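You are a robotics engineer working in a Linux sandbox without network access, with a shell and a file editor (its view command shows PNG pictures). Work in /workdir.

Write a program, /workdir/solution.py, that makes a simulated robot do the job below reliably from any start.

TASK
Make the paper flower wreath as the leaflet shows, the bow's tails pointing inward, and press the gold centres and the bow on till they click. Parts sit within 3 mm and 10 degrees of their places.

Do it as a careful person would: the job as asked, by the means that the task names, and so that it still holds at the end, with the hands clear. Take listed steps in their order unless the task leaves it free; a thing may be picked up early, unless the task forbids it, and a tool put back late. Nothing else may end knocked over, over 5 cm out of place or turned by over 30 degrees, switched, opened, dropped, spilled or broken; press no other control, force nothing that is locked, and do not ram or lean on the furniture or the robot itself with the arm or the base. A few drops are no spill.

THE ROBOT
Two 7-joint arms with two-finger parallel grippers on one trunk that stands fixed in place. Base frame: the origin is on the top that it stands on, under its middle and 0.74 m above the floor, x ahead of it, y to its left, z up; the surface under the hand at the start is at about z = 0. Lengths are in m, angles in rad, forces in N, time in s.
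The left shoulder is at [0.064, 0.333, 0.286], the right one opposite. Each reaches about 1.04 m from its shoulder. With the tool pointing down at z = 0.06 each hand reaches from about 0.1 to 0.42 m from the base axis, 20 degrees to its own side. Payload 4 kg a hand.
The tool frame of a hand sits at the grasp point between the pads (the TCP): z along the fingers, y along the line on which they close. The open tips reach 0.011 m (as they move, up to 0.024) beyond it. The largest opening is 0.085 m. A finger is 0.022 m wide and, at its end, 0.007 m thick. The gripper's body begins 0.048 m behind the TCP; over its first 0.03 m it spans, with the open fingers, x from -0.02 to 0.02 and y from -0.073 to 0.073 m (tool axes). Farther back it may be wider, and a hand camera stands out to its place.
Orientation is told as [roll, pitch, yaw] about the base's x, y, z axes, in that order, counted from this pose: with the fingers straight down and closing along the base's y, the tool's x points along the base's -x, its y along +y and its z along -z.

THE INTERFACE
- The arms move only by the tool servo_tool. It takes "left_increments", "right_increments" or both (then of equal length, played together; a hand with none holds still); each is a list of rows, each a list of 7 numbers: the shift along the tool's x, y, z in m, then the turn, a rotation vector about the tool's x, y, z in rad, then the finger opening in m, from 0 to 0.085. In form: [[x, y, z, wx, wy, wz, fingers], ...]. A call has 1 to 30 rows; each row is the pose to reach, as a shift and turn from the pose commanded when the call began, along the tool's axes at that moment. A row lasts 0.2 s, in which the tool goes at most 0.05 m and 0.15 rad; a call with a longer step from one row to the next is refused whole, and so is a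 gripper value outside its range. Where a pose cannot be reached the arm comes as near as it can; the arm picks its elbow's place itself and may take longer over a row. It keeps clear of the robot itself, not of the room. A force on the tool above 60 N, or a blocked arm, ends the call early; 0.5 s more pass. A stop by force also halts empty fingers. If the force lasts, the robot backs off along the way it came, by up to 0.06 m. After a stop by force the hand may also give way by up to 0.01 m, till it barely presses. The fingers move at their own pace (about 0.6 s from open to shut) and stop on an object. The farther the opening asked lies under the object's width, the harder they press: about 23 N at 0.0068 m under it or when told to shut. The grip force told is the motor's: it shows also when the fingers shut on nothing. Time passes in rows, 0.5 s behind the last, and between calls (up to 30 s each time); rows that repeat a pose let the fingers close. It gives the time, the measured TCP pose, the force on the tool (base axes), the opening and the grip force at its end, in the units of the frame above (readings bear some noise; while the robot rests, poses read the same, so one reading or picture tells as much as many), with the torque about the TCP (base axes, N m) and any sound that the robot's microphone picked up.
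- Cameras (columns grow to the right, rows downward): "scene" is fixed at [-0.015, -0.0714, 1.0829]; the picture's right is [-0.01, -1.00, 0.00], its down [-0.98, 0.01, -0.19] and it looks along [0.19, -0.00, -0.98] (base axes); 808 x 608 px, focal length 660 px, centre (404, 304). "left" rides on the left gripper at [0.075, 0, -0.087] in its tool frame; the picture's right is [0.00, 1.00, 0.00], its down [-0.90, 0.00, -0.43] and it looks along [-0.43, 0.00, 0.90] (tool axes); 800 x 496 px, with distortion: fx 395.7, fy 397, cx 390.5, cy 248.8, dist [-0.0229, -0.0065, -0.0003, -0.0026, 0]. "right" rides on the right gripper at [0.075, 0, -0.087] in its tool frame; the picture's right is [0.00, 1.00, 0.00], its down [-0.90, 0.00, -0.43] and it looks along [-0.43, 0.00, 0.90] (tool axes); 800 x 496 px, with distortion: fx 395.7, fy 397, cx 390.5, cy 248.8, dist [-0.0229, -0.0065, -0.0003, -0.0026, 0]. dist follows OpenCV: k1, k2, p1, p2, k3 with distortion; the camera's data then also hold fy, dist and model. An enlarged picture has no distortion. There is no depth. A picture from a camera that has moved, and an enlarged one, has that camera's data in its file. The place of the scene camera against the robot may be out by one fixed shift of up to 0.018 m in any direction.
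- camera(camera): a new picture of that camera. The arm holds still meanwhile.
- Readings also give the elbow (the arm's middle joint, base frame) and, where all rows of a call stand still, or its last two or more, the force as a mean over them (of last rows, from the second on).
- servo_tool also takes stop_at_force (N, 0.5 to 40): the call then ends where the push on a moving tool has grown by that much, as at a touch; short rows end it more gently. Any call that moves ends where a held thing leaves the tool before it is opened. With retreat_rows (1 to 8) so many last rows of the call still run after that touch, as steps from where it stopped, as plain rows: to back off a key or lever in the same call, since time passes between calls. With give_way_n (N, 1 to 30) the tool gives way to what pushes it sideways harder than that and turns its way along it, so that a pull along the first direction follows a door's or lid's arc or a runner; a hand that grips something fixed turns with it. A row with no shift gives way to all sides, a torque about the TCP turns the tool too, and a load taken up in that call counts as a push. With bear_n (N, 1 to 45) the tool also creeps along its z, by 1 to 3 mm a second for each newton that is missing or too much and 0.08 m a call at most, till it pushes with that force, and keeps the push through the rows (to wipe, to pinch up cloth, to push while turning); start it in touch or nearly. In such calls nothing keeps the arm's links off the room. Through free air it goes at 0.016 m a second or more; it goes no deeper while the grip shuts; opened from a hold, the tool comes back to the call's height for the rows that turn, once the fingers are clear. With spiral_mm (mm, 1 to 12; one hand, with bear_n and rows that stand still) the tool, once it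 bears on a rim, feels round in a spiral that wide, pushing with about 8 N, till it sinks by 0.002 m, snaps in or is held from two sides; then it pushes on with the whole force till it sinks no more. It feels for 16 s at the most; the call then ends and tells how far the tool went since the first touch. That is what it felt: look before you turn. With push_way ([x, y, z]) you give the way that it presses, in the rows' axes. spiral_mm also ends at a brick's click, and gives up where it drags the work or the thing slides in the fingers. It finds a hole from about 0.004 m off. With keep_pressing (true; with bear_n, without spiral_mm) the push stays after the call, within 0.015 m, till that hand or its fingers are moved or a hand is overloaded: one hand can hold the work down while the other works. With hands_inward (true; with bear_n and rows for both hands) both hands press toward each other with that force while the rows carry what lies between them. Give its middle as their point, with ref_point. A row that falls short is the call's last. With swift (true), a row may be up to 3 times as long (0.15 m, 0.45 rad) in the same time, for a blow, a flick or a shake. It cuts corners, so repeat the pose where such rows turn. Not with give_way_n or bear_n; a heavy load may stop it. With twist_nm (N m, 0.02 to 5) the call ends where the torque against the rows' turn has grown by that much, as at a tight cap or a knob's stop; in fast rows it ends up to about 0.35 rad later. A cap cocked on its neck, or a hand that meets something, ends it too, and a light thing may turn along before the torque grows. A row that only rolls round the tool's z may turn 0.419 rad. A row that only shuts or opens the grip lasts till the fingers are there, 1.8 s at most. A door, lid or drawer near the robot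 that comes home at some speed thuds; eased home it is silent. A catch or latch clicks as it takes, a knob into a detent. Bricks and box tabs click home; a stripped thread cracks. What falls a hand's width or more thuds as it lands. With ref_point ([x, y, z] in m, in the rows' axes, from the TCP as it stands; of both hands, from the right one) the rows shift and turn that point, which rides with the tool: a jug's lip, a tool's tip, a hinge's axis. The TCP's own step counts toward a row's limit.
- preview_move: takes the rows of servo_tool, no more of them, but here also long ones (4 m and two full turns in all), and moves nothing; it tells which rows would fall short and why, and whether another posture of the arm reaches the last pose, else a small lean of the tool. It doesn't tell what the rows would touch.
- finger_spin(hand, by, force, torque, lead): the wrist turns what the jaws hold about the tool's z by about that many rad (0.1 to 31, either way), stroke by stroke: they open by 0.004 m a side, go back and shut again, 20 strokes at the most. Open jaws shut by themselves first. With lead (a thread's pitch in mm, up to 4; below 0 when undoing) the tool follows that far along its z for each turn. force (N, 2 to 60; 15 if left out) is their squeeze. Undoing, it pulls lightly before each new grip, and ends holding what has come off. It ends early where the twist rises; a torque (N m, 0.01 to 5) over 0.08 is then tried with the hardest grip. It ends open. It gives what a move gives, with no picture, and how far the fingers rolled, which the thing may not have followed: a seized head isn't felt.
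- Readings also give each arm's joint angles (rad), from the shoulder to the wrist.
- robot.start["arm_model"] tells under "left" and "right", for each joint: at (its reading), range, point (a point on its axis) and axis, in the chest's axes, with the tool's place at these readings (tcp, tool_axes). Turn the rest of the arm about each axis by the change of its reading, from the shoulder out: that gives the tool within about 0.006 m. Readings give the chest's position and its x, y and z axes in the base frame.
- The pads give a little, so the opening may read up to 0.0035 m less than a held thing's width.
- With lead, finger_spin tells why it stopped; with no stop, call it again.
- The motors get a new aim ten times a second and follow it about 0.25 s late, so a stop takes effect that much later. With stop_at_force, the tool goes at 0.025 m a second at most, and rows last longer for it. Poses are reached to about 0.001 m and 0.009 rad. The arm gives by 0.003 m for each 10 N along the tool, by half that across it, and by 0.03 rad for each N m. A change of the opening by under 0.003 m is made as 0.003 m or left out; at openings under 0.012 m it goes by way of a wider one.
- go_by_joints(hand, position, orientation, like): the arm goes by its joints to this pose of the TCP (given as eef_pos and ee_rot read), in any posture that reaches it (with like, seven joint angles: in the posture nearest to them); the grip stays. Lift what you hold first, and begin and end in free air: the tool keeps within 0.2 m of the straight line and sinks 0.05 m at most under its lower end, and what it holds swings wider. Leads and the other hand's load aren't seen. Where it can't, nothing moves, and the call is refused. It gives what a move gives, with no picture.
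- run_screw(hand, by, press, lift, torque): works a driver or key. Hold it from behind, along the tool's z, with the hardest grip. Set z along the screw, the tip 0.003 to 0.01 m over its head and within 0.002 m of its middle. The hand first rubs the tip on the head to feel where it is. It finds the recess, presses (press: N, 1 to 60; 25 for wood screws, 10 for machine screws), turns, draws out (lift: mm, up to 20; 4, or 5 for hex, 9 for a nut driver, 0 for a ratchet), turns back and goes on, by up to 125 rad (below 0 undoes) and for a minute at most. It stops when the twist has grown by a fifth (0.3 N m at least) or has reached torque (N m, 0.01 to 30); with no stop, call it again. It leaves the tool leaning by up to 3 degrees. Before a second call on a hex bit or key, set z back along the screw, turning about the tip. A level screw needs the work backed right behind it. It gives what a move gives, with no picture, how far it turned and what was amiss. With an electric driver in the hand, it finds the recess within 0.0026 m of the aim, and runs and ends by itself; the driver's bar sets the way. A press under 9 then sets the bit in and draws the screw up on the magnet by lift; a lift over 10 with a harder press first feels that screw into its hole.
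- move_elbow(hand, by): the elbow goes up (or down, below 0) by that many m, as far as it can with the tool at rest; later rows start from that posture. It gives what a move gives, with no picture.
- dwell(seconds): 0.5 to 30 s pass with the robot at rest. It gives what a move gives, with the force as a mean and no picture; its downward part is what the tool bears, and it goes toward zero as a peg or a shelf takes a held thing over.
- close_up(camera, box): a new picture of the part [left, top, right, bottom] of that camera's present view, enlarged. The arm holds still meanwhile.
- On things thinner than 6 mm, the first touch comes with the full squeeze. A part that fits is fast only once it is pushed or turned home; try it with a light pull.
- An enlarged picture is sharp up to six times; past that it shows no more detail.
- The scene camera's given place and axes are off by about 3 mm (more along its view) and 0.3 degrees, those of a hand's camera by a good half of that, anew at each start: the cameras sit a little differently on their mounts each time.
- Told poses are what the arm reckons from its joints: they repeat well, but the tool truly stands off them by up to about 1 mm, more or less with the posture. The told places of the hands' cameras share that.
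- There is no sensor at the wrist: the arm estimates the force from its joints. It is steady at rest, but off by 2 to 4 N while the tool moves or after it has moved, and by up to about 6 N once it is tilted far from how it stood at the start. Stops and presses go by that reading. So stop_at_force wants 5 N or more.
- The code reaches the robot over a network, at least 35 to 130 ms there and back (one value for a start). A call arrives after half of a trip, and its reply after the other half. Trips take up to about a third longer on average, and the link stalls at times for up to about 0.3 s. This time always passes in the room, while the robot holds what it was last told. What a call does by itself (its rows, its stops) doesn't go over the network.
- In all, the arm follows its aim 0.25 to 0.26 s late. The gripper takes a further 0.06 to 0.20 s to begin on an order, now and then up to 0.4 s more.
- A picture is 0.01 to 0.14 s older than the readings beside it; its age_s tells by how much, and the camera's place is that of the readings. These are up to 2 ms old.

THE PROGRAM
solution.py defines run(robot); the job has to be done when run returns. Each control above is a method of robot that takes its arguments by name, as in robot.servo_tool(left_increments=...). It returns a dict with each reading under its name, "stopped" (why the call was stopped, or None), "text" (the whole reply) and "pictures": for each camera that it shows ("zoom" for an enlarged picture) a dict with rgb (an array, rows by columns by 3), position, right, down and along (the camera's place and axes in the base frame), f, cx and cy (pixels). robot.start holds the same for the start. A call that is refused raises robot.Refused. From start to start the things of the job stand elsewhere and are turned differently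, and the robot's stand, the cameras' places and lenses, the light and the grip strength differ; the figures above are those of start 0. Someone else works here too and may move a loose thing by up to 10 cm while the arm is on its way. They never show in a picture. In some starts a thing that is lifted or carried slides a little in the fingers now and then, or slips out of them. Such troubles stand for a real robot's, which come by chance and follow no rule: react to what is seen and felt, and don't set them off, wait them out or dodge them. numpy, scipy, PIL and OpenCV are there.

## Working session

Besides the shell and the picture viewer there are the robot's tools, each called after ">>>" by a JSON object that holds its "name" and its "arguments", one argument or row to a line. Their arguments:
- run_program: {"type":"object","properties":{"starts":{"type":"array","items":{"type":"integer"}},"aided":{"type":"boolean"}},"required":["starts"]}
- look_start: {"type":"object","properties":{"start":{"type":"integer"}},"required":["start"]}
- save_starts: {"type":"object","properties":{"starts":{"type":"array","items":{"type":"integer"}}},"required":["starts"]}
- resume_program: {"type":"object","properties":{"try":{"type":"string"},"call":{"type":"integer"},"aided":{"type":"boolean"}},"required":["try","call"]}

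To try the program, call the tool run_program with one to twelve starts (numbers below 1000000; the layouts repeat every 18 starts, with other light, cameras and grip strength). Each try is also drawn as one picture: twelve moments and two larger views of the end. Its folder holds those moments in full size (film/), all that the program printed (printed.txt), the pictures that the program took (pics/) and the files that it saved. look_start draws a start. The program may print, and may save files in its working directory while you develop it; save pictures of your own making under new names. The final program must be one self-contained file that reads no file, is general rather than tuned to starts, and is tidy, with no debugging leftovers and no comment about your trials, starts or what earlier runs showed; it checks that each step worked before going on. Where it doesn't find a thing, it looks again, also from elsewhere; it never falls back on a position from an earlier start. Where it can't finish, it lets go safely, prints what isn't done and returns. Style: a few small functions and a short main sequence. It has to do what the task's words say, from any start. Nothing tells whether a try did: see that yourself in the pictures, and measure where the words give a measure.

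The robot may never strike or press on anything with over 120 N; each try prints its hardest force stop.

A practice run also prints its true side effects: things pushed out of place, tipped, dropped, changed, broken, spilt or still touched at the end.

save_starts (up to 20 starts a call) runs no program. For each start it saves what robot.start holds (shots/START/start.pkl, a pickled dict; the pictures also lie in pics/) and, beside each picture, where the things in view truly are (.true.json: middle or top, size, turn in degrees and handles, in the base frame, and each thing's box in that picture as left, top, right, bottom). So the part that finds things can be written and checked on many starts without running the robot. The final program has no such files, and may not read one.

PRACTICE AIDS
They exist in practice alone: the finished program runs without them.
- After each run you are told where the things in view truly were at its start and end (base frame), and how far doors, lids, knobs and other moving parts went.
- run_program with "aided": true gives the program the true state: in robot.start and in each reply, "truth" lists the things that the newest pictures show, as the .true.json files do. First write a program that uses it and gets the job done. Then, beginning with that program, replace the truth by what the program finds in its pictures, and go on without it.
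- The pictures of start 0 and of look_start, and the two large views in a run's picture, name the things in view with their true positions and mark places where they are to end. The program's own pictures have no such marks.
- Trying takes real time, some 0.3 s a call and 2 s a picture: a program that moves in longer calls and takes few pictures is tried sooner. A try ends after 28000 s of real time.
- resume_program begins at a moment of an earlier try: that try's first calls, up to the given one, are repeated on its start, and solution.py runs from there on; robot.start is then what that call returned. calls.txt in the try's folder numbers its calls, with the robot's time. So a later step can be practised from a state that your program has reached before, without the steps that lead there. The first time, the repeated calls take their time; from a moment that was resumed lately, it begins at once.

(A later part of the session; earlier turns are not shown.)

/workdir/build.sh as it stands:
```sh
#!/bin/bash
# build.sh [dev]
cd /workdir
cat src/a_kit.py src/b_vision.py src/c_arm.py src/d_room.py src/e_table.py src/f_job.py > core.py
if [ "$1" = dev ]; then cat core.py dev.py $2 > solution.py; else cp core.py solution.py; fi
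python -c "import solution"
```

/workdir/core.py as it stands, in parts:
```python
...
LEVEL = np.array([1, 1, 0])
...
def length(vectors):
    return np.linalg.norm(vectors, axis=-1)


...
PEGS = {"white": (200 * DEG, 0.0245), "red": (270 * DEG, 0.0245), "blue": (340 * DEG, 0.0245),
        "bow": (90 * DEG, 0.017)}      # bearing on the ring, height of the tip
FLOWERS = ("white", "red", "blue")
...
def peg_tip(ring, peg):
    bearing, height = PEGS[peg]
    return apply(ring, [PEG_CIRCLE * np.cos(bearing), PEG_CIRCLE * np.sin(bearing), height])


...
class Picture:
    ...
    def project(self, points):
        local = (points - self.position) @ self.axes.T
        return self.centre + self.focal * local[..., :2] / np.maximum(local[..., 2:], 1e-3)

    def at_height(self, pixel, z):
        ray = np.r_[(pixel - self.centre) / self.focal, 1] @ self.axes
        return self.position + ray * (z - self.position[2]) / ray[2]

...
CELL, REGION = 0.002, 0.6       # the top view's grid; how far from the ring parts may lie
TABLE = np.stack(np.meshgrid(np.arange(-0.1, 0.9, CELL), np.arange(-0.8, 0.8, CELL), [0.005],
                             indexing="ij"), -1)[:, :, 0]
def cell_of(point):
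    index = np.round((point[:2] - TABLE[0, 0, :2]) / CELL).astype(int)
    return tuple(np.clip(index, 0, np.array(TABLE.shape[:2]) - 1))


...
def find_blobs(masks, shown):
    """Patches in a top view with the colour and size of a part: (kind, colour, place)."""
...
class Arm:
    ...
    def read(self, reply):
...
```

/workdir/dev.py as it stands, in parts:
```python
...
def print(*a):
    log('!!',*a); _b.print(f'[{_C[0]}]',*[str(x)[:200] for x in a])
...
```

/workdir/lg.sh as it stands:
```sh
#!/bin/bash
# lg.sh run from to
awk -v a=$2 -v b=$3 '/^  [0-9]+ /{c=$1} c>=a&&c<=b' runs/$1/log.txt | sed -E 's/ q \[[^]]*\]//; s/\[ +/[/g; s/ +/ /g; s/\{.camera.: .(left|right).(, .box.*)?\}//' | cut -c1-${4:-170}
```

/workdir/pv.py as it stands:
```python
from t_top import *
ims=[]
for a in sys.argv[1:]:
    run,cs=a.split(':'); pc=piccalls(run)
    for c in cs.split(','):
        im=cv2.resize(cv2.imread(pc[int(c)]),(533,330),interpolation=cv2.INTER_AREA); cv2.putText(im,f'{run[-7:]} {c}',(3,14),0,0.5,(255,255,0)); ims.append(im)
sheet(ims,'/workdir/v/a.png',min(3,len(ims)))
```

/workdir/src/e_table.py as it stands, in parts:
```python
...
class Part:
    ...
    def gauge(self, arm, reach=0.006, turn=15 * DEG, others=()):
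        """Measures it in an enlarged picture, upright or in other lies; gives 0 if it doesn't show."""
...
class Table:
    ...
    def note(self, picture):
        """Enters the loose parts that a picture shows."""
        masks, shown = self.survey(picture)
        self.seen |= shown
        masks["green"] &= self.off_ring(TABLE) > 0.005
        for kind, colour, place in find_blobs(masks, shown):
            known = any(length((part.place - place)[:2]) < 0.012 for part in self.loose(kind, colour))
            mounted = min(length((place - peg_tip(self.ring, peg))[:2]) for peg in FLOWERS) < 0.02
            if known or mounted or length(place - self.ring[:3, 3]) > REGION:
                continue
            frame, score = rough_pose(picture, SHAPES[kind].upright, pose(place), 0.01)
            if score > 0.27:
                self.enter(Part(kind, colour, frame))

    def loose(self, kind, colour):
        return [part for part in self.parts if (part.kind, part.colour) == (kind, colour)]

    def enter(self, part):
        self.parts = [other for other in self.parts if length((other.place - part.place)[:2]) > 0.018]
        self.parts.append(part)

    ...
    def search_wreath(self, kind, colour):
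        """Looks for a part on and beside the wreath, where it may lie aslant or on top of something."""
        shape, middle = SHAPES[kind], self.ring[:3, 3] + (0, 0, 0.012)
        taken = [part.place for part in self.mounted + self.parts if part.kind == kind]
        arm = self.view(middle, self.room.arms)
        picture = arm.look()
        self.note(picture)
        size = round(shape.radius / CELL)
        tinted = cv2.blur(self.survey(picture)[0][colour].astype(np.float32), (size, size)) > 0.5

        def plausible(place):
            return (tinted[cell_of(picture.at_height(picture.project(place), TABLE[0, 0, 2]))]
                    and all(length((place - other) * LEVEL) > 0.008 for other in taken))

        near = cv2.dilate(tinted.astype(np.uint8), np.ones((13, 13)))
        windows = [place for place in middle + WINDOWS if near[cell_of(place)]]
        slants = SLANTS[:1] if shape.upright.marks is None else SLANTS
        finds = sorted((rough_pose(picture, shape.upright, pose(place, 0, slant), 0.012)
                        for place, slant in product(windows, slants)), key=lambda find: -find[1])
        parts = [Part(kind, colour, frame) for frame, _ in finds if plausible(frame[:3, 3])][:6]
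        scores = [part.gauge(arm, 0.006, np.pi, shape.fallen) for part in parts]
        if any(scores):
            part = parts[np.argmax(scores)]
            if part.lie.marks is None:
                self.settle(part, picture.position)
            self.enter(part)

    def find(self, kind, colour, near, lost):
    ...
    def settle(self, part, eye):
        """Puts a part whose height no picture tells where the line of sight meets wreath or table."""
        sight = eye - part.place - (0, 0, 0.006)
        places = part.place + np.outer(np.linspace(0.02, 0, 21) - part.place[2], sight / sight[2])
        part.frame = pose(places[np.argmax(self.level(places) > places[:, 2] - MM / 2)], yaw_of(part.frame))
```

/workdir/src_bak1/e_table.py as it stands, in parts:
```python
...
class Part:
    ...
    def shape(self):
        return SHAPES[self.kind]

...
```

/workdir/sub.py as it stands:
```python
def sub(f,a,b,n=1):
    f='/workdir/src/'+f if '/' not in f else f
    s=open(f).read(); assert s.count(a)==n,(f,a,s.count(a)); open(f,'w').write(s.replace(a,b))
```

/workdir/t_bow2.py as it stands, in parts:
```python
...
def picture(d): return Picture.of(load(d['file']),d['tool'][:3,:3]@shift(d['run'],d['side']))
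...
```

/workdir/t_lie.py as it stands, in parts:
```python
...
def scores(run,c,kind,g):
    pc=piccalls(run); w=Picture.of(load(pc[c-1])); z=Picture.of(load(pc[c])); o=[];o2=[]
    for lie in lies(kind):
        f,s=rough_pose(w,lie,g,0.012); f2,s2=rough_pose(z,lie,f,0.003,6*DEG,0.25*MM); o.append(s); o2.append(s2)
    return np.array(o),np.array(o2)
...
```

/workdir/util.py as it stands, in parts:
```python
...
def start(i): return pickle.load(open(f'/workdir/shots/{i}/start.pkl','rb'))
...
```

```bash
cd /workdir && ./lg.sh 044_start1017 247 256 190 | grep -v rough; echo ...; ./lg.sh 044_start1017 278 302 190; python pv.py 044_start1017:$(./lg.sh 044_start1017 250 300 | grep -E "^ [0-9]+ (camera|close_up)" | awk '{print $1}' | sed -n '1,3p;10,$p' | head -12 | paste -sd,)
```

```text
 247 close_up 
 exact (246.1,-136.7,14.9) yaw -89.1 tilt 0.2 1.0
=== STEP ('centre', 'gold', 'white') ['pubo306,-310', 'goce439,203', 'goce434,-141', 'goce336,-68', 'goce238,-163', 'goce347,-407']
 248 t416 go r [390.5 -255.9 219.9] [2.9 0.8 -146.1] w 39.5 g 0.0 F [-0.9, 1.0, -1.5] 
 249 t419 go r [341.5 -431.7 420.4] [-0.2 0.3 160.1] w 39.5 g 0.1 F [1.6, 0.7, -0.6] 
 250 t420 se l [359.9 328.7 420.3] [0. -0.2 -179.8] w 22.4 g 0.1 F [0.8, -1.0, -0.5] 
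 251 t424 go l [335.9 -68.3 74.4] [-0.2 0. 160.2] w 22.4 g 0.1 F [-0.4, -0.1, -2.1] 
 way left cost 25.6 clear [74.176 96.811 217.972] width 0.0125 direct False
 252 camera 
 253 close_up 
!! Trouble with the gold centre: it is not where it was seen.
 254 t427 go l [270.4 -69.9 247.7] [0.2 0.1 150.1] w 22.4 g 0.1 F [-0.4, -0.1, -0.1] 
 way left cost 0.1 clear [238.407 86.6 198.357] 
 255 camera 
 256 t438 go l [434.5 -141.2 74.8] [0.2 0. -0.2] w 22.4 g 0.0 F [0.0, -0.5, 0.0] 
 way left cost 2.3 clear [6.954 102.15 184.516] width 0.0125 direct True
...
 278 t466 se l [246.4 -3.9 75.1] [0.2 0. -30.3] w 20.3 g 0.2 F [0.0, 0.0, 0.5] 
=== STEP ('centre', 'gold', 'red') ['pubo306,-310', 'goce439,203', 'goce238,-163', 'goce347,-407']
 279 t469 se l [246.3 -3.9 75. ] [0.2 0. -30.3] w 16.3 g 0.0 F [-0.1, 0.0, 0.5] 
 280 t475 go l [236.3 -171.4 74.5] [0.1 -0.1 79.9] w 16.3 g 0.1 F [0.1, -0.4, 0.0] 
 way left cost 71.9 clear [175.359 106.314 86.588] width 0.0125 direct False
 281 camera 
 rough (238.0,-163.4,0.0) yaw 0.0 tilt 0.0 -> (247.1,-150.9,-0.0) yaw 0.0 tilt 0.0 0.27
 282 close_up 
 rough (247.1,-150.9,-0.0) yaw 0.0 tilt 0.0 -> (249.6,-150.6,-0.0) yaw 0.0 tilt 0.0 0.2
 rough (247.1,-150.9,-0.0) yaw 0.0 tilt 0.0 -> (245.1,-150.7,-0.0) yaw -6.0 tilt 0.0 0.38
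 rough (247.1,-150.9,-0.0) yaw 0.0 tilt 0.0 -> (246.0,-151.2,-0.0) yaw 81.0 tilt 0.0 0.38
 rough (247.1,-150.9,-0.0) yaw 0.0 tilt 0.0 -> (247.0,-151.2,-0.0) yaw -15.0 tilt 0.0 0.19
 rough (247.1,-150.9,-0.0) yaw 0.0 tilt 0.0 -> (249.2,-152.4,0.0) yaw 0.0 tilt 0.0 0.15
!! Trouble with the gold centre: it is not where it was seen.
 283 t479 go l [270.9 -69.8 247.3] [0.2 0.1 90.2] w 16.3 g 0.1 F [-0.5, -0.6, -0.5] 
 way left cost 0.1 clear [244.125 86.6 185.81 ] 
 284 camera 
 rough (248.8,-3.9,12.0) yaw 0.0 tilt 0.0 -> (245.7,-0.1,12.0) yaw 0.0 tilt 0.0 0.9
 rough (248.8,18.1,12.0) yaw 0.0 tilt 0.0 -> (244.8,4.9,12.0) yaw 0.0 tilt 0.0 0.34
 285 close_up 
 rough (244.8,4.9,12.0) yaw 0.0 tilt 0.0 -> (245.8,-0.0,12.0) yaw 0.0 tilt 0.0 0.87
 rough (244.8,4.9,12.0) yaw 0.0 tilt 0.0 -> (246.0,-1.5,12.0) yaw 96.0 tilt 0.0 0.65
 rough (244.8,4.9,12.0) yaw 0.0 tilt 0.0 -> (245.8,0.3,12.0) yaw -78.0 tilt 0.0 0.71
 rough (244.8,4.9,12.0) yaw 0.0 tilt 0.0 -> (245.7,0.6,12.0) yaw -78.0 tilt 0.0 0.78
 rough (244.8,4.9,12.0) yaw 0.0 tilt 0.0 -> (246.2,-1.7,12.0) yaw 0.0 tilt 0.0 0.85
 286 t483 se l [270.7 -69.7 247.3] [0.2 -0.1 90.1] w 22.4 g 0.0 F [-0.6, -0.6, -0.5] 
 287 t485 go l [246.7 -3.9 74.4] [-0.1 -6.1 100.1] w 22.4 g 0.1 F [0.5, 0.1, 0.8] 
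 way left cost 35.3 clear [173.195 95.274 105.661] width 0.0125 direct False
 288 camera 
 rough (246.5,-3.7,20.0) yaw 0.0 tilt 0.0 -> (246.1,-4.3,20.0) yaw 0.0 tilt 0.0 0.82
 289 close_up 
 rough (246.1,-4.3,20.0) yaw 0.0 tilt 0.0 -> (245.8,-3.7,20.0) yaw 0.0 tilt 0.0 0.85
 rough (246.1,-4.3,20.0) yaw 0.0 tilt 0.0 -> (246.3,-6.3,20.0) yaw 99.0 tilt 0.0 0.66
 rough (246.1,-4.3,20.0) yaw 0.0 tilt 0.0 -> (245.8,-3.7,20.0) yaw -78.0 tilt 0.0 0.7
 rough (246.1,-4.3,20.0) yaw 0.0 tilt 0.0 -> (246.0,-7.2,20.0) yaw 84.0 tilt 0.0 0.59
 rough (246.1,-4.3,20.0) yaw 0.0 tilt 0.0 -> (246.4,-5.9,20.0) yaw 0.0 tilt 0.0 0.65
 290 t488 se l [245.7 -3.7 75.7] [-0.1 -6.1 100.1] w 22.4 g 0.1 F [0.4, -0.1, -0.1] 
 291 t490 se l [246.1 -4.3 55.5] [-0.1 -6.1 100.1] w 22.4 g 0.0 F [0.2, -0.4, -1.2] 
 292 t491 se l [246.1 -4.3 55.5] [-0.1 -6.1 100.1] w 4.4 g 0.0 F [0.3, -0.4, -1.2] 
 293 t493 se l [246.1 -4.3 55.5] [-0.1 -6.1 100.1] w 22.4 g 0.1 F [0.2, -0.4, -1.2] 
!! Trouble with the gold centre: the fingers did not close on it.
 294 t494 se l [246.5 -4.3 74.9] [-0.1 -6.1 100.1] w 22.4 g 0.0 F [-0.1, -0.1, -0.8] 
 295 t498 go l [245.7 -4.1 74.7] [-0.3 -6.2 60.1] w 22.4 g 0.0 F [0.4, -1.0, 0.2] 
 way left cost 35.3 clear [175.285 95.278 103.626] width 0.0125 direct False
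 296 camera 
 rough (271.0,-81.0,0.0) yaw 0.0 tilt 0.0 -> (271.9,-92.1,0.0) yaw 27.0 tilt 0.0 0.06
 rough (245.8,-3.7,20.0) yaw 0.0 tilt 0.0 -> (245.1,-3.9,20.0) yaw 0.0 tilt 0.0 0.81
 297 close_up 
 rough (245.1,-3.9,20.0) yaw 0.0 tilt 0.0 -> (245.2,-3.6,20.0) yaw 0.0 tilt 0.0 0.82
 rough (245.1,-3.9,20.0) yaw 0.0 tilt 0.0 -> (243.6,-6.1,20.0) yaw 57.0 tilt 0.0 0.63
 rough (245.1,-3.9,20.0) yaw 0.0 tilt 0.0 -> (245.2,-3.6,20.0) yaw -120.0 tilt 0.0 0.62
 rough (245.1,-3.9,20.0) yaw 0.0 tilt 0.0 -> (243.5,-3.8,20.0) yaw -99.0 tilt 0.0 0.55
 rough (245.1,-3.9,20.0) yaw 0.0 tilt 0.0 -> (243.9,-5.8,20.0) yaw 0.0 tilt 0.0 0.54
 298 t500 se l [244.5 -3.8 75.5] [-0.2 -6.2 60.1] w 22.4 g 0.0 F [1.1, -0.4, 0.5] 
 299 t503 se l [244.4 -3.6 55.7] [-0.2 -6.2 60.1] w 22.4 g 0.1 F [1.5, -0.4, 0.9] 
 300 t504 se l [245.3 -4. 55.8] [-0.2 -6.2 60.1] w 5.1 g 0.2 F [1.6, -0.3, 0.5] 
 301 t506 se l [245.3 -4. 55.8] [-0.2 -6.2 60.1] w 22.0 g 0.0 F [1.6, -0.3, 0.5] 
!! Trouble with the gold centre: the fingers did not close on it.
 302 t507 se l [245. -4. 75.4] [0.1 -6.1 60.1] w 22.0 g 0.0 F [1.5, 0.1, -0.6] 
```

View /workdir/v/a.png

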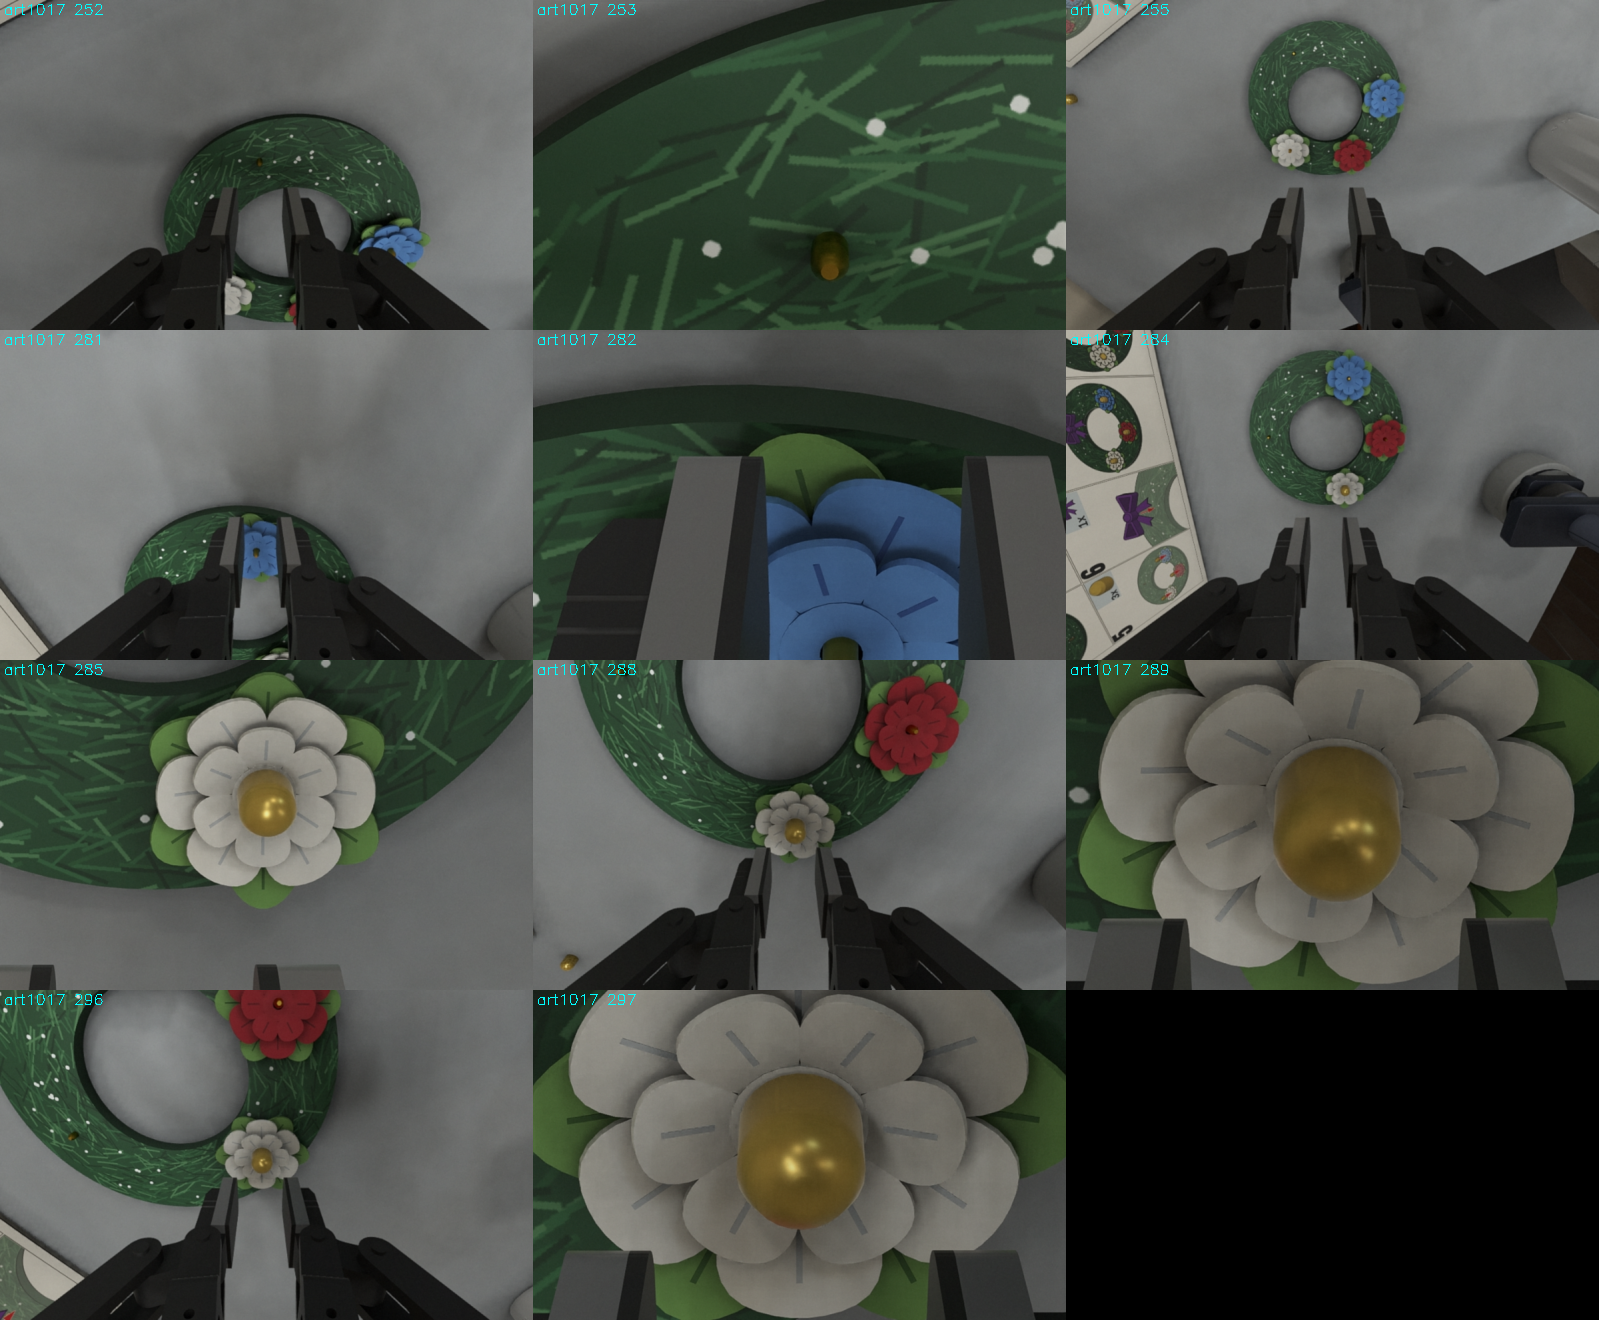

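```bash
cd /workdir && python - <<'E'
from sub import sub
sub('e_table.py','''        for kind, colour, place in find_blobs(masks, shown):
            known = any(length((part.place - place)[:2]) < 0.012 for part in self.loose(kind, colour))
            mounted = min(length((place - peg_tip(self.ring, peg))[:2]) for peg in FLOWERS) < 0.02
            if known or mounted or length(place - self.ring[:3, 3]) > REGION:
''','''        sights = np.array([peg_tip(self.ring, peg) for peg in PEGS]) - picture.position
        pegs = picture.position + sights * (TABLE[0, 0, 2] - picture.position[2]) / sights[:, 2:]
        for kind, colour, place in find_blobs(masks, shown):
            known = any(length((part.place - place)[:2]) < 0.012 for part in self.loose(kind, colour))
            on_peg = length((pegs - place) * LEVEL).min() < 0.02
            if known or on_peg or length(place - self.ring[:3, 3]) > REGION:
''')
sub('e_table.py','''        def plausible(place):
            return (tinted[cell_of(picture.at_height(picture.project(place), TABLE[0, 0, 2]))]
                    and all(length((place - other) * LEVEL) > 0.008 for other in taken))

''','''        def unknown(place):
            return all(length((place - other) * LEVEL) > 0.008 for other in taken)

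        def plausible(place):
            seen_at = picture.at_height(picture.project(place), TABLE[0, 0, 2])
            return tinted[cell_of(seen_at)] and unknown(place)

''')
sub('e_table.py','''        scores = [part.gauge(arm, 0.006, np.pi, shape.fallen) for part in parts]
        if any(scores):
            part = parts[np.argmax(scores)]
            if part.lie.marks is None:
                self.settle(part, picture.position)
            self.enter(part)
''','''        scores = {part: part.gauge(arm, 0.006, np.pi, shape.fallen) for part in parts}
        for part in sorted(parts, key=scores.get, reverse=True):
            if part.lie.marks is None:
                self.settle(part, picture.position)
            if scores[part] and unknown(part.place):
                self.enter(part)
                return
''')
E
./build.sh
cat > solution.py <<'E'
def run(robot):
    print(robot.start["stopped"]); print(robot.start["text"][:1500])
E
```

```text
(no output)
```

>>> {"name": "resume_program", "arguments": {
  "try": "043_start1014",
  "call": 333,
  "aided": true
}}

```text
start 1014: the program ran to its end; ended at 599 s after 0 calls; force stops 0; side effects: wre centre white is still touched; picture: runs/045_start1014/film.png
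truly, at the start (base frame, m): wreath ring middle [0.251, 0.19, 0.012], turned 126.0 degrees; leaf rosette middle [0.712, 0.212, 0.005], turned 173.0 degrees; large white flower middle [-0.001, 0.179, 0.004], turned 163.0 degrees; small white flower middle [0.632, 0.405, 0.003], turned -169.0 degrees; leaf rosette middle [0.227, -0.163, 0.005], turned -44.0 degrees; large red flower middle [0.575, 0.231, 0.004], turned 143.0 degrees; small red flower middle [0.335, 0.017, 0.003], turned 107.0 degrees; leaf rosette middle [0.511, 0.31, 0.005], turned -91.0 degrees; large blue flower middle [0.137, 0.041, 0.004], turned 135.0 degrees; small blue flower middle [0.385, 0.104, 0.003], turned 125.0 degrees; gold flower centre middle [0.371, 0.493, 0.006], turned -7.0 degrees; gold flower centre middle [0.464, 0.176, 0.006], turned 153.0 degrees; gold flower centre middle [0.458, 0.242, 0.006], turned 55.0 degrees; purple paper bow middle [0.254, -0.068, 0.006], turned 57.0 degrees; wreath leaflet middle [0.541, -0.02, 0.133], turned -134.0 degrees
truly, at the end (base frame, m): wreath ring middle [0.252, 0.19, 0.012], turned 126.0 degrees; leaf rosette middle [0.232, 0.258, 0.014], turned -113.0 degrees; large white flower middle [0.311, 0.151, 0.016], turned 97.0 degrees; small white flower middle [0.311, 0.151, 0.018], turned 127.0 degrees; leaf rosette middle [0.309, 0.233, 0.014], turned -54.0 degrees; large red flower middle [0.309, 0.232, 0.016], turned 98.0 degrees; small red flower middle [0.309, 0.232, 0.018], turned 67.0 degrees; leaf rosette middle [0.311, 0.151, 0.014], turned -114.0 degrees; large blue flower middle [0.232, 0.258, 0.016], turned 157.0 degrees; small blue flower middle [0.231, 0.258, 0.018], turned 126.0 degrees; gold flower centre middle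 [0.518, 0.132, 0.136], turned 12.0 degrees; gold flower centre middle [0.311, 0.151, 0.025], turned 180.0 degrees; gold flower centre middle [0.309, 0.232, 0.025], turned 41.0 degrees; purple paper bow middle [0.254, -0.068, 0.006], turned 57.0 degrees; wreath leaflet middle [0.541, -0.02, 0.133], turned -134.0 degrees
stopped (right hand): the held thing left the tool; the commanded pose is now the measured one
time_s: 598.6
left_eef_pos: [0.3599, 0.3291, 0.4194]
left_ee_rot: [0.002, -0.002, 3.14]
left_contact_force: [1.0, 0.7, -1.3]
left_ft_torque: [-0.16, 0.08, 0.05]
left_grip_width: 0.0213
left_grasp_force: 0.1
left_joint angles: [0.096, -0.033, 0.094, 1.532, 0.002, 1.646, -0.002]
left_elbow: [0.047, 0.3369, 0.7062]
right_eef_pos: [0.5187, 0.1315, 0.1101]
right_ee_rot: [-0.005, -0.003, -1.583]
right_contact_force: [-0.2, -0.2, 1.2]
right_ft_torque: [0.06, -0.17, -0.04]
right_grip_width: 0.0047
right_grasp_force: 2.5
right_joint angles: [0.778, 0.995, -0.021, 0.883, 0.016, 1.269, 0.764]
right_elbow: [0.315, -0.0859, 0.5148]
chest position: [0.0001, 0.0, 0.2857]
chest axes: [[1.0, 0.0, 0.0], [0.0, 1.0, 0.0], [0.0, 0.0, 1.0]]
stopped (right hand): the held thing left the tool; the commanded pose is now the measured one
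```

```bash
cd /workdir && ./lg.sh 044_start1019 178 192 150 | grep -v "rough" ; cat x6.py; ./build.sh dev x6.py
```

```text
 178 t300 se l [299.8 -50.7 74.7] [0.4 0. 157.3] w 43.7 g 0.1 F [-0.5, 0.1, -1.1] 
 179 t304 go l [155.4 -312. 75.1] [0. -12. -144.1] w 43.7 g 0.0 F [-0.6, 0.8, -0.3] 
 way left cost 7.1 clear [228.661 105.227 16.778] width 0.033600000000000005 direct False
 180 camera 
 181 close_up 
 exact (154.3,-315.4,-0.6) yaw 7.1 tilt 0.1 1.0
 182 t306 se l [155.2 -314.5 50.1] [0. -12. -143.2] w 43.7 g 0.1 F [-0.7, 1.7, -0.9] 
 183 t309 se l [154.9 -314.6 30.1] [0. -12. -143.2] w 43.7 g 0.0 F [-0.1, 0.5, -0.4] 
 184 t310 se l [154.9 -314.7 30.1] [0. -12. -143.2] w 30.5 g 0.0 F [-0.1, 0.6, -0.4] 
 185 t311 se l [154.9 -314.7 30.1] [0. -12. -143.2] w 43.7 g 0.1 F [-0.1, 0.6, -0.5] 
!! Trouble with the red small: the fingers did not close on it.
 186 t313 se l [155. -314.5 79.6] [0. -12. -143.3] w 43.7 g 0.1 F [-0.4, 0.0, 0.2] 
 187 t318 go l [155.3 -316.2 74.6] [-0.2 -12.2 157.3] w 43.7 g 0.2 F [0.7, -0.5, -1.5] 
 way left cost 7.3 clear [218.027 110.888 13.446] width 0.033600000000000005 direct False
 188 camera 
 189 close_up 
 exact (154.5,-314.1,-0.5) yaw 7.1 tilt 0.2 1.0
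 190 t320 se l [155. -314.3 44.9] [-0.2 -12.2 157.3] w 43.7 g 0.1 F [0.2, -0.4, -1.1] 
 191 t322 se l [154.9 -314. 25.5] [-0.2 -12.2 157.3] w 43.7 g 0.1 F [0.6, -0.6, -1.2] 
 192 t324 se l [154.9 -314. 25.5] [-0.2 -12.2 157.3] w 33.1 g 7.2 F [0.7, -0.6, -1.0] 

# experiment: drop parts over the ring
_sp=sight_peg; _dropped=set(); _rng=[]
def sight_peg(table,arm,peg):
    r=_sp(table,arm,peg); p=arm.load.part; key=(p.kind,peg)
    if not _rng: _rng.append(np.random.default_rng(int(abs(table.ring[0,3])*1e7)))
    g=_rng[0]
    if key not in _dropped and p.kind in DROP:
        _dropped.add(key); u=g.choice([0,0.3,0.5,0.7,1,1,1.3]); tip=r[0]
        here=(arm.tool@arm.load.hold)[:3,3]; off=(tip-here)*(1-u)*(1,1,0)
        T=shifted(arm.aim,*off); tilt=g.normal(0,8*DEG,2)*(u>0); T[:3,:3]=pose(tilt=tilt)[:3,:3]@T[:3,:3]; 
        if u==0: T=shifted(T,z=-0.015)
        arm.move(T); print('drop',key,u); arm.set_fingers(arm.load.grip.width+0.006)
    return r
DROP=('small','centre','bow')
_tw=twist
def twist(table,part,turn): print('twist',round(turn/DEG)); _tw(table,part,turn)
_pu=pick_up
def pick_up(table,arm,part,grip,grasp):
    r=length((part.place-table.ring[:3,3])[:2])*1e3
    if r<120: print(f'pick {"fallen" if part.fallen else ""} r{r:.0f} z{part.place[2]*1e3:.0f} t{tilt_of(part.frame)/DEG:.0f} grip{part.lie.grips.index(grip)} rel{tilt_of(grasp)/DEG:.0f}')
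    _pu(table,arm,part,grip,grasp)
_ro2=rough_pose
def rough_pose(p,s,g,*a): return (_ro if a==(0.012,) and abs(g[2,3]-0.012)<1e-9 else _ro2)(p,s,g,*a)
_sw=Table.search_wreath
def _sw2(s,*a):
    t=_time.time(); _sw(s,*a); log('search took',_time.time()-t)
Table.search_wreath=_sw2
def print(*a):
    log('!!',*a)
    if 'left the fingers' not in str(a[0]): _b.print(f'[{_C[0]}]',*[str(x)[:200].replace('Trouble with the ','') for x in a])
```

>>> {"name": "run_program", "arguments": {
  "starts": [1017,21,26,30],
  "aided": true
}}

```text
start 1017: the program ran to its end; ended at 1108 s after 631 calls; force stops 0; side effects: none; picture: runs/046_start1017/film.png
truly, at the start (base frame, m): wreath ring middle [0.27, -0.07, 0.012], turned -90.0 degrees; leaf rosette middle [0.159, 0.1, 0.005], turned 25.0 degrees; large white flower middle [0.321, -0.21, 0.004], turned 39.0 degrees; small white flower middle [0.415, -0.035, 0.003], turned -77.0 degrees; leaf rosette middle [0.109, -0.189, 0.005], turned 109.0 degrees; large red flower middle [0.298, 0.066, 0.004], turned 8.0 degrees; small red flower middle [0.138, -0.275, 0.003], turned 46.0 degrees; leaf rosette middle [0.32, 0.262, 0.005], turned -5.0 degrees; large blue flower middle [0.184, -0.382, 0.004], turned -92.0 degrees; small blue flower middle [0.006, 0.168, 0.003], turned 131.0 degrees; gold flower centre middle [0.44, 0.204, 0.006], turned 101.0 degrees; gold flower centre middle [0.435, -0.141, 0.006], turned -161.0 degrees; gold flower centre middle [0.347, -0.408, 0.006], turned 100.0 degrees; purple paper bow middle [0.314, -0.307, 0.006], turned 129.0 degrees; wreath leaflet middle [0.559, -0.04, 0.133], turned -91.0 degrees; blue snowflake t-shirt middle [0.326, -0.746, 0.024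], its own corners (two of the hem, then the upper outer ends) [[0.302, -0.731, 0.002], [0.248, -0.704, 0.003], [0.264, -0.688, 0.004], [0.394, -0.769, 0.001]], the middle of its top edge [0.292, -0.631, 0.002], 26% lying open
truly, at the end (base frame, m): wreath ring middle [0.269, -0.069, 0.012], turned -90.0 degrees; leaf rosette middle [0.245, -0.002, 0.014], turned 30.0 degrees; large white flower middle [0.245, -0.002, 0.016], turned 62.0 degrees; small white flower middle [0.245, -0.003, 0.018], turned 30.0 degrees; leaf rosette middle [0.198, -0.069, 0.014], turned 90.0 degrees; large red flower middle [0.198, -0.069, 0.016], turned 1.0 degrees; small red flower middle [0.198, -0.069, 0.018], turned 91.0 degrees; leaf rosette middle [0.246, -0.136, 0.014], turned -90.0 degrees; large blue flower middle [0.246, -0.136, 0.016], turned 0.0 degrees; small blue flower middle [0.246, -0.136, 0.018], turned 90.0 degrees; gold flower centre middle [0.198, -0.069, 0.025], turned 153.0 degrees; gold flower centre middle [0.245, -0.002, 0.025], turned 167.0 degrees; gold flower centre middle [0.245, -0.136, 0.025], turned 138.0 degrees; purple paper bow middle [0.332, -0.069, 0.015], turned -90.0 degrees
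[133] blue large: it is not where it was seen.
[180] drop ('small', 'white') 0.3
[193] pick  r61 z19 t13 grip0 rel0
[235] drop ('small', 'red') 0.0
[280] drop ('small', 'blue') 0.3
[293] pick  r71 z19 t7 grip0 rel0
[322] drop ('centre', 'white') 0.7
[333] pick  r67 z9 t0 grip1 rel0
[381] drop ('centre', 'red') 0.7
[402] pick fallen r20 z0 t0 grip1 rel6
[502] drop ('centre', 'blue') 0.5
[511] pick  r83 z20 t0 grip0 rel0
[528] pick fallen r49 z17 t0 grip2 rel0
[598] drop ('bow', 'bow') 1.0
[611] pick  r85 z9 t0 grip0 rel0
[630] The wreath is done.
VERDICT 12 [1.3 2.  0. ]

start 21: the program ran to its end; ended at 721 s after 432 calls; force stops 0; side effects: none; picture: runs/046_start21/film.png
truly, at the start (base frame, m): wreath ring middle [0.285, 0.049, 0.012], turned -82.0 degrees; leaf rosette middle [0.276, 0.221, 0.005], turned -149.0 degrees; large white flower middle [0.114, -0.049, 0.004], turned 41.0 degrees; small white flower middle [0.416, 0.337, 0.003], turned 0.0 degrees; leaf rosette middle [0.202, -0.169, 0.005], turned -79.0 degrees; large red flower middle [0.175, 0.248, 0.004], turned 116.0 degrees; small red flower middle [0.339, -0.134, 0.003], turned 18.0 degrees; leaf rosette middle [0.262, 0.312, 0.005], turned 51.0 degrees; large blue flower middle [0.092, -0.201, 0.004], turned 101.0 degrees; small blue flower middle [0.361, 0.208, 0.003], turned 107.0 degrees; gold flower centre middle [0.352, 0.357, 0.006], turned -24.0 degrees; gold flower centre middle [0.369, 0.31, 0.006], turned 155.0 degrees; gold flower centre middle [0.359, -0.197, 0.006], turned 142.0 degrees; purple paper bow middle [0.087, 0.084, 0.006], turned -47.0 degrees; wreath leaflet middle [0.53, 0.095, 0.133], turned -90.0 degrees
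truly, at the end (base frame, m): wreath ring middle [0.286, 0.049, 0.012], turned -82.0 degrees; leaf rosette middle [0.253, 0.113, 0.014], turned -143.0 degrees; large white flower middle [0.253, 0.112, 0.016], turned 68.0 degrees; small white flower middle [0.253, 0.112, 0.018], turned -25.0 degrees; leaf rosette middle [0.215, 0.04, 0.014], turned -82.0 degrees; large red flower middle [0.215, 0.04, 0.016], turned 69.0 degrees; small red flower middle [0.215, 0.04, 0.018], turned 40.0 degrees; leaf rosette middle [0.271, -0.02, 0.014], turned 97.0 degrees; large blue flower middle [0.271, -0.02, 0.016], turned 128.0 degrees; small blue flower middle [0.271, -0.02, 0.018], turned 97.0 degrees; gold flower centre middle [0.27, -0.02, 0.025], turned -129.0 degrees; gold flower centre middle [0.253, 0.112, 0.025], turned 90.0 degrees; gold flower centre middle [0.215, 0.04, 0.025], turned 7.0 degrees; purple paper bow middle [0.347, 0.058, 0.015], turned -82.0 degrees; wreath leaflet middle [0.53, 0.095, 0.133], turned -90.0 degrees
[162] drop ('small', 'white') 0.0
[183] drop ('small', 'red') 0.0
[204] drop ('small', 'blue') 1.3
[217] pick  r85 z11 t24 grip1 rel18
[257] drop ('centre', 'white') 1.0
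[265] pick  r109 z0 t0 grip0 rel0
[299] drop ('centre', 'red') 1.3
[309] pick  r18 z0 t0 grip0 rel0
[342] drop ('centre', 'blue') 1.0
[352] pick  r58 z9 t0 grip1 rel0
[398] drop ('bow', 'bow') 0.7
[411] pick  r77 z9 t0 grip0 rel0
[431] The wreath is done.
VERDICT 13 [1.4 3.  0. ]

start 26: the program ran to its end; ended at 1033 s after 602 calls; force stops 0; side effects: none; picture: runs/046_start26/film.png
truly, at the start (base frame, m): wreath ring middle [0.33, -0.156, 0.012], turned -91.0 degrees; leaf rosette middle [0.484, 0.209, 0.005], turned -78.0 degrees; large white flower middle [0.214, -0.332, 0.004], turned -68.0 degrees; small white flower middle [0.367, 0.227, 0.003], turned -90.0 degrees; leaf rosette middle [0.123, -0.047, 0.005], turned 15.0 degrees; large red flower middle [0.437, 0.116, 0.004], turned 62.0 degrees; small red flower middle [0.141, -0.234, 0.003], turned 134.0 degrees; leaf rosette middle [0.297, 0.009, 0.005], turned -157.0 degrees; large blue flower middle [0.367, -0.445, 0.004], turned 63.0 degrees; small blue flower middle [0.317, 0.143, 0.003], turned -15.0 degrees; gold flower centre middle [0.379, 0.024, 0.006], turned 74.0 degrees; gold flower centre middle [0.148, 0.048, 0.006], turned -21.0 degrees; gold flower centre middle [0.209, -0.451, 0.006], turned -31.0 degrees; purple paper bow middle [0.075, -0.17, 0.006], turned -8.0 degrees; wreath leaflet middle [0.604, -0.141, 0.133], turned -90.0 degrees; blue snowflake t-shirt middle [0.376, -0.796, 0.024], its own corners (two of the hem, then the upper outer ends) [[0.353, -0.781, 0.002], [0.298, -0.754, 0.003], [0.314, -0.738, 0.004], [0.444, -0.819, 0.001]], the middle of its top edge [0.342, -0.681, 0.002], 26% lying open
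truly, at the end (base frame, m): wreath ring middle [0.33, -0.155, 0.012], turned -91.0 degrees; leaf rosette middle [0.304, -0.222, 0.014], turned -151.0 degrees; large white flower middle [0.307, -0.089, 0.016], turned 4.0 degrees; small white flower middle [0.307, -0.088, 0.018], turned -152.0 degrees; leaf rosette middle [0.258, -0.154, 0.014], turned 29.0 degrees; large red flower middle [0.259, -0.154, 0.016], turned 0.0 degrees; small red flower middle [0.259, -0.154, 0.018], turned 149.0 degrees; leaf rosette middle [0.307, -0.089, 0.014], turned -149.0 degrees; large blue flower middle [0.305, -0.222, 0.016], turned 119.0 degrees; small blue flower middle [0.305, -0.222, 0.018], turned -91.0 degrees; gold flower centre middle [0.307, -0.088, 0.025], turned -132.0 degrees; gold flower centre middle [0.259, -0.154, 0.025], turned 163.0 degrees; gold flower centre middle [0.304, -0.222, 0.025], turned 0.0 degrees; purple paper bow middle [0.392, -0.157, 0.015], turned -91.0 degrees
[147] drop ('small', 'white') 0.5
[160] pick  r116 z-1 t0 grip0 rel0
[189] drop ('small', 'red') 1.3
[233] drop ('small', 'blue') 0.5
[246] pick  r47 z12 t27 grip0 rel27
[288] drop ('centre', 'white') 1.0
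[374] drop ('centre', 'red') 0.7
[452] drop ('centre', 'blue') 0.7
[466] pick fallen r103 z0 t0 grip2 rel0
[479] gold centre: it is not where it was seen.
[489] gold centre: it is not where it was seen.
[566] drop ('bow', 'bow') 1.3
[581] pick  r88 z9 t0 grip0 rel0
[601] The wreath is done.
VERDICT 13 [1.1 5.  0. ]

start 30: the program ran to its end; ended at 999 s after 566 calls; force stops 0; side effects: none; picture: runs/046_start30/film.png
truly, at the start (base frame, m): wreath ring middle [0.277, 0.092, 0.012], turned -88.0 degrees; leaf rosette middle [0.065, 0.211, 0.005], turned -68.0 degrees; large white flower middle [0.358, -0.149, 0.004], turned 146.0 degrees; small white flower middle [0.264, 0.299, 0.003], turned -146.0 degrees; leaf rosette middle [0.078, -0.095, 0.005], turned -167.0 degrees; large red flower middle [0.408, 0.334, 0.004], turned -2.0 degrees; small red flower middle [0.142, -0.17, 0.003], turned 42.0 degrees; leaf rosette middle [0.16, 0.269, 0.005], turned 75.0 degrees; large blue flower middle [0.324, -0.059, 0.004], turned 154.0 degrees; small blue flower middle [0.298, 0.46, 0.003], turned 18.0 degrees; gold flower centre middle [0.139, 0.177, 0.006], turned -114.0 degrees; gold flower centre middle [0.325, 0.256, 0.006], turned 18.0 degrees; gold flower centre middle [0.251, -0.096, 0.006], turned 76.0 degrees; purple paper bow middle [0.243, -0.05, 0.006], turned -1.0 degrees; wreath leaflet middle [0.556, 0.082, 0.133], turned -89.0 degrees
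truly, at the end (base frame, m): wreath ring middle [0.277, 0.092, 0.012], turned -87.0 degrees; leaf rosette middle [0.206, 0.089, 0.014], turned -88.0 degrees; large white flower middle [0.25, 0.158, 0.016], turned -116.0 degrees; small white flower middle [0.249, 0.158, 0.018], turned -148.0 degrees; leaf rosette middle [0.255, 0.025, 0.014], turned -148.0 degrees; large red flower middle [0.206, 0.09, 0.016], turned -56.0 degrees; small red flower middle [0.206, 0.09, 0.018], turned 93.0 degrees; leaf rosette middle [0.25, 0.158, 0.014], turned 32.0 degrees; large blue flower middle [0.255, 0.025, 0.016], turned 123.0 degrees; small blue flower middle [0.256, 0.025, 0.018], turned -87.0 degrees; gold flower centre middle [0.249, 0.158, 0.025], turned -113.0 degrees; gold flower centre middle [0.255, 0.025, 0.025], turned -53.0 degrees; gold flower centre middle [0.206, 0.089, 0.025], turned -78.0 degrees; purple paper bow middle [0.339, 0.095, 0.015], turned -88.0 degrees
[175] drop ('small', 'white') 1.0
[188] pick  r79 z10 t12 grip1 rel0
[230] drop ('small', 'red') 1.0
[243] pick  r112 z-0 t0 grip0 rel0
[272] drop ('small', 'blue') 1.3
[285] pick  r118 z2 t20 grip1 rel20
[330] drop ('centre', 'white') 0.0
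[340] pick  r71 z20 t0 grip0 rel0
[372] drop ('centre', 'red') 0.7
[382] pick fallen r114 z0 t0 grip2 rel0
[486] drop ('centre', 'blue') 1.3
[495] pick  r53 z9 t0 grip0 rel0
[532] drop ('bow', 'bow') 0.0
[546] pick  r71 z10 t0 grip0 rel0
[565] The wreath is done.
VERDICT 13 [1.7 1.  0. ]
```

```bash
cd /workdir && cat build.sh && ./build.sh && wc -l solution.py && awk 'length>110' solution.py | wc -l && grep -nE "open\(|imwrite|truth|VERDICT|start [0-9]|trial|debug" solution.py; python -c "import ast;ast.parse(open('solution.py').read())"
```

```text
#!/bin/bash
# build.sh [dev]
cd /workdir
cat src/a_kit.py src/b_vision.py src/c_arm.py src/d_room.py src/e_table.py src/f_job.py > core.py
if [ "$1" = dev ]; then cat core.py dev.py $2 > solution.py; else cp core.py solution.py; fi
python -c "import solution"
1491 solution.py
0
378:        def misses(trial):
379:            return ((view.project(lines_at(trial)[:, 0]) - found) * normals).sum(1) * clear
439:    values, share = refine(view, light, lambda trial: apply(nudged(frame, trial), lie.marks), np.zeros(6),
464:    values, share = refine(picture, blur(picture.log.mean(2), 0.7), lambda trial: lines - trial * MM,
```

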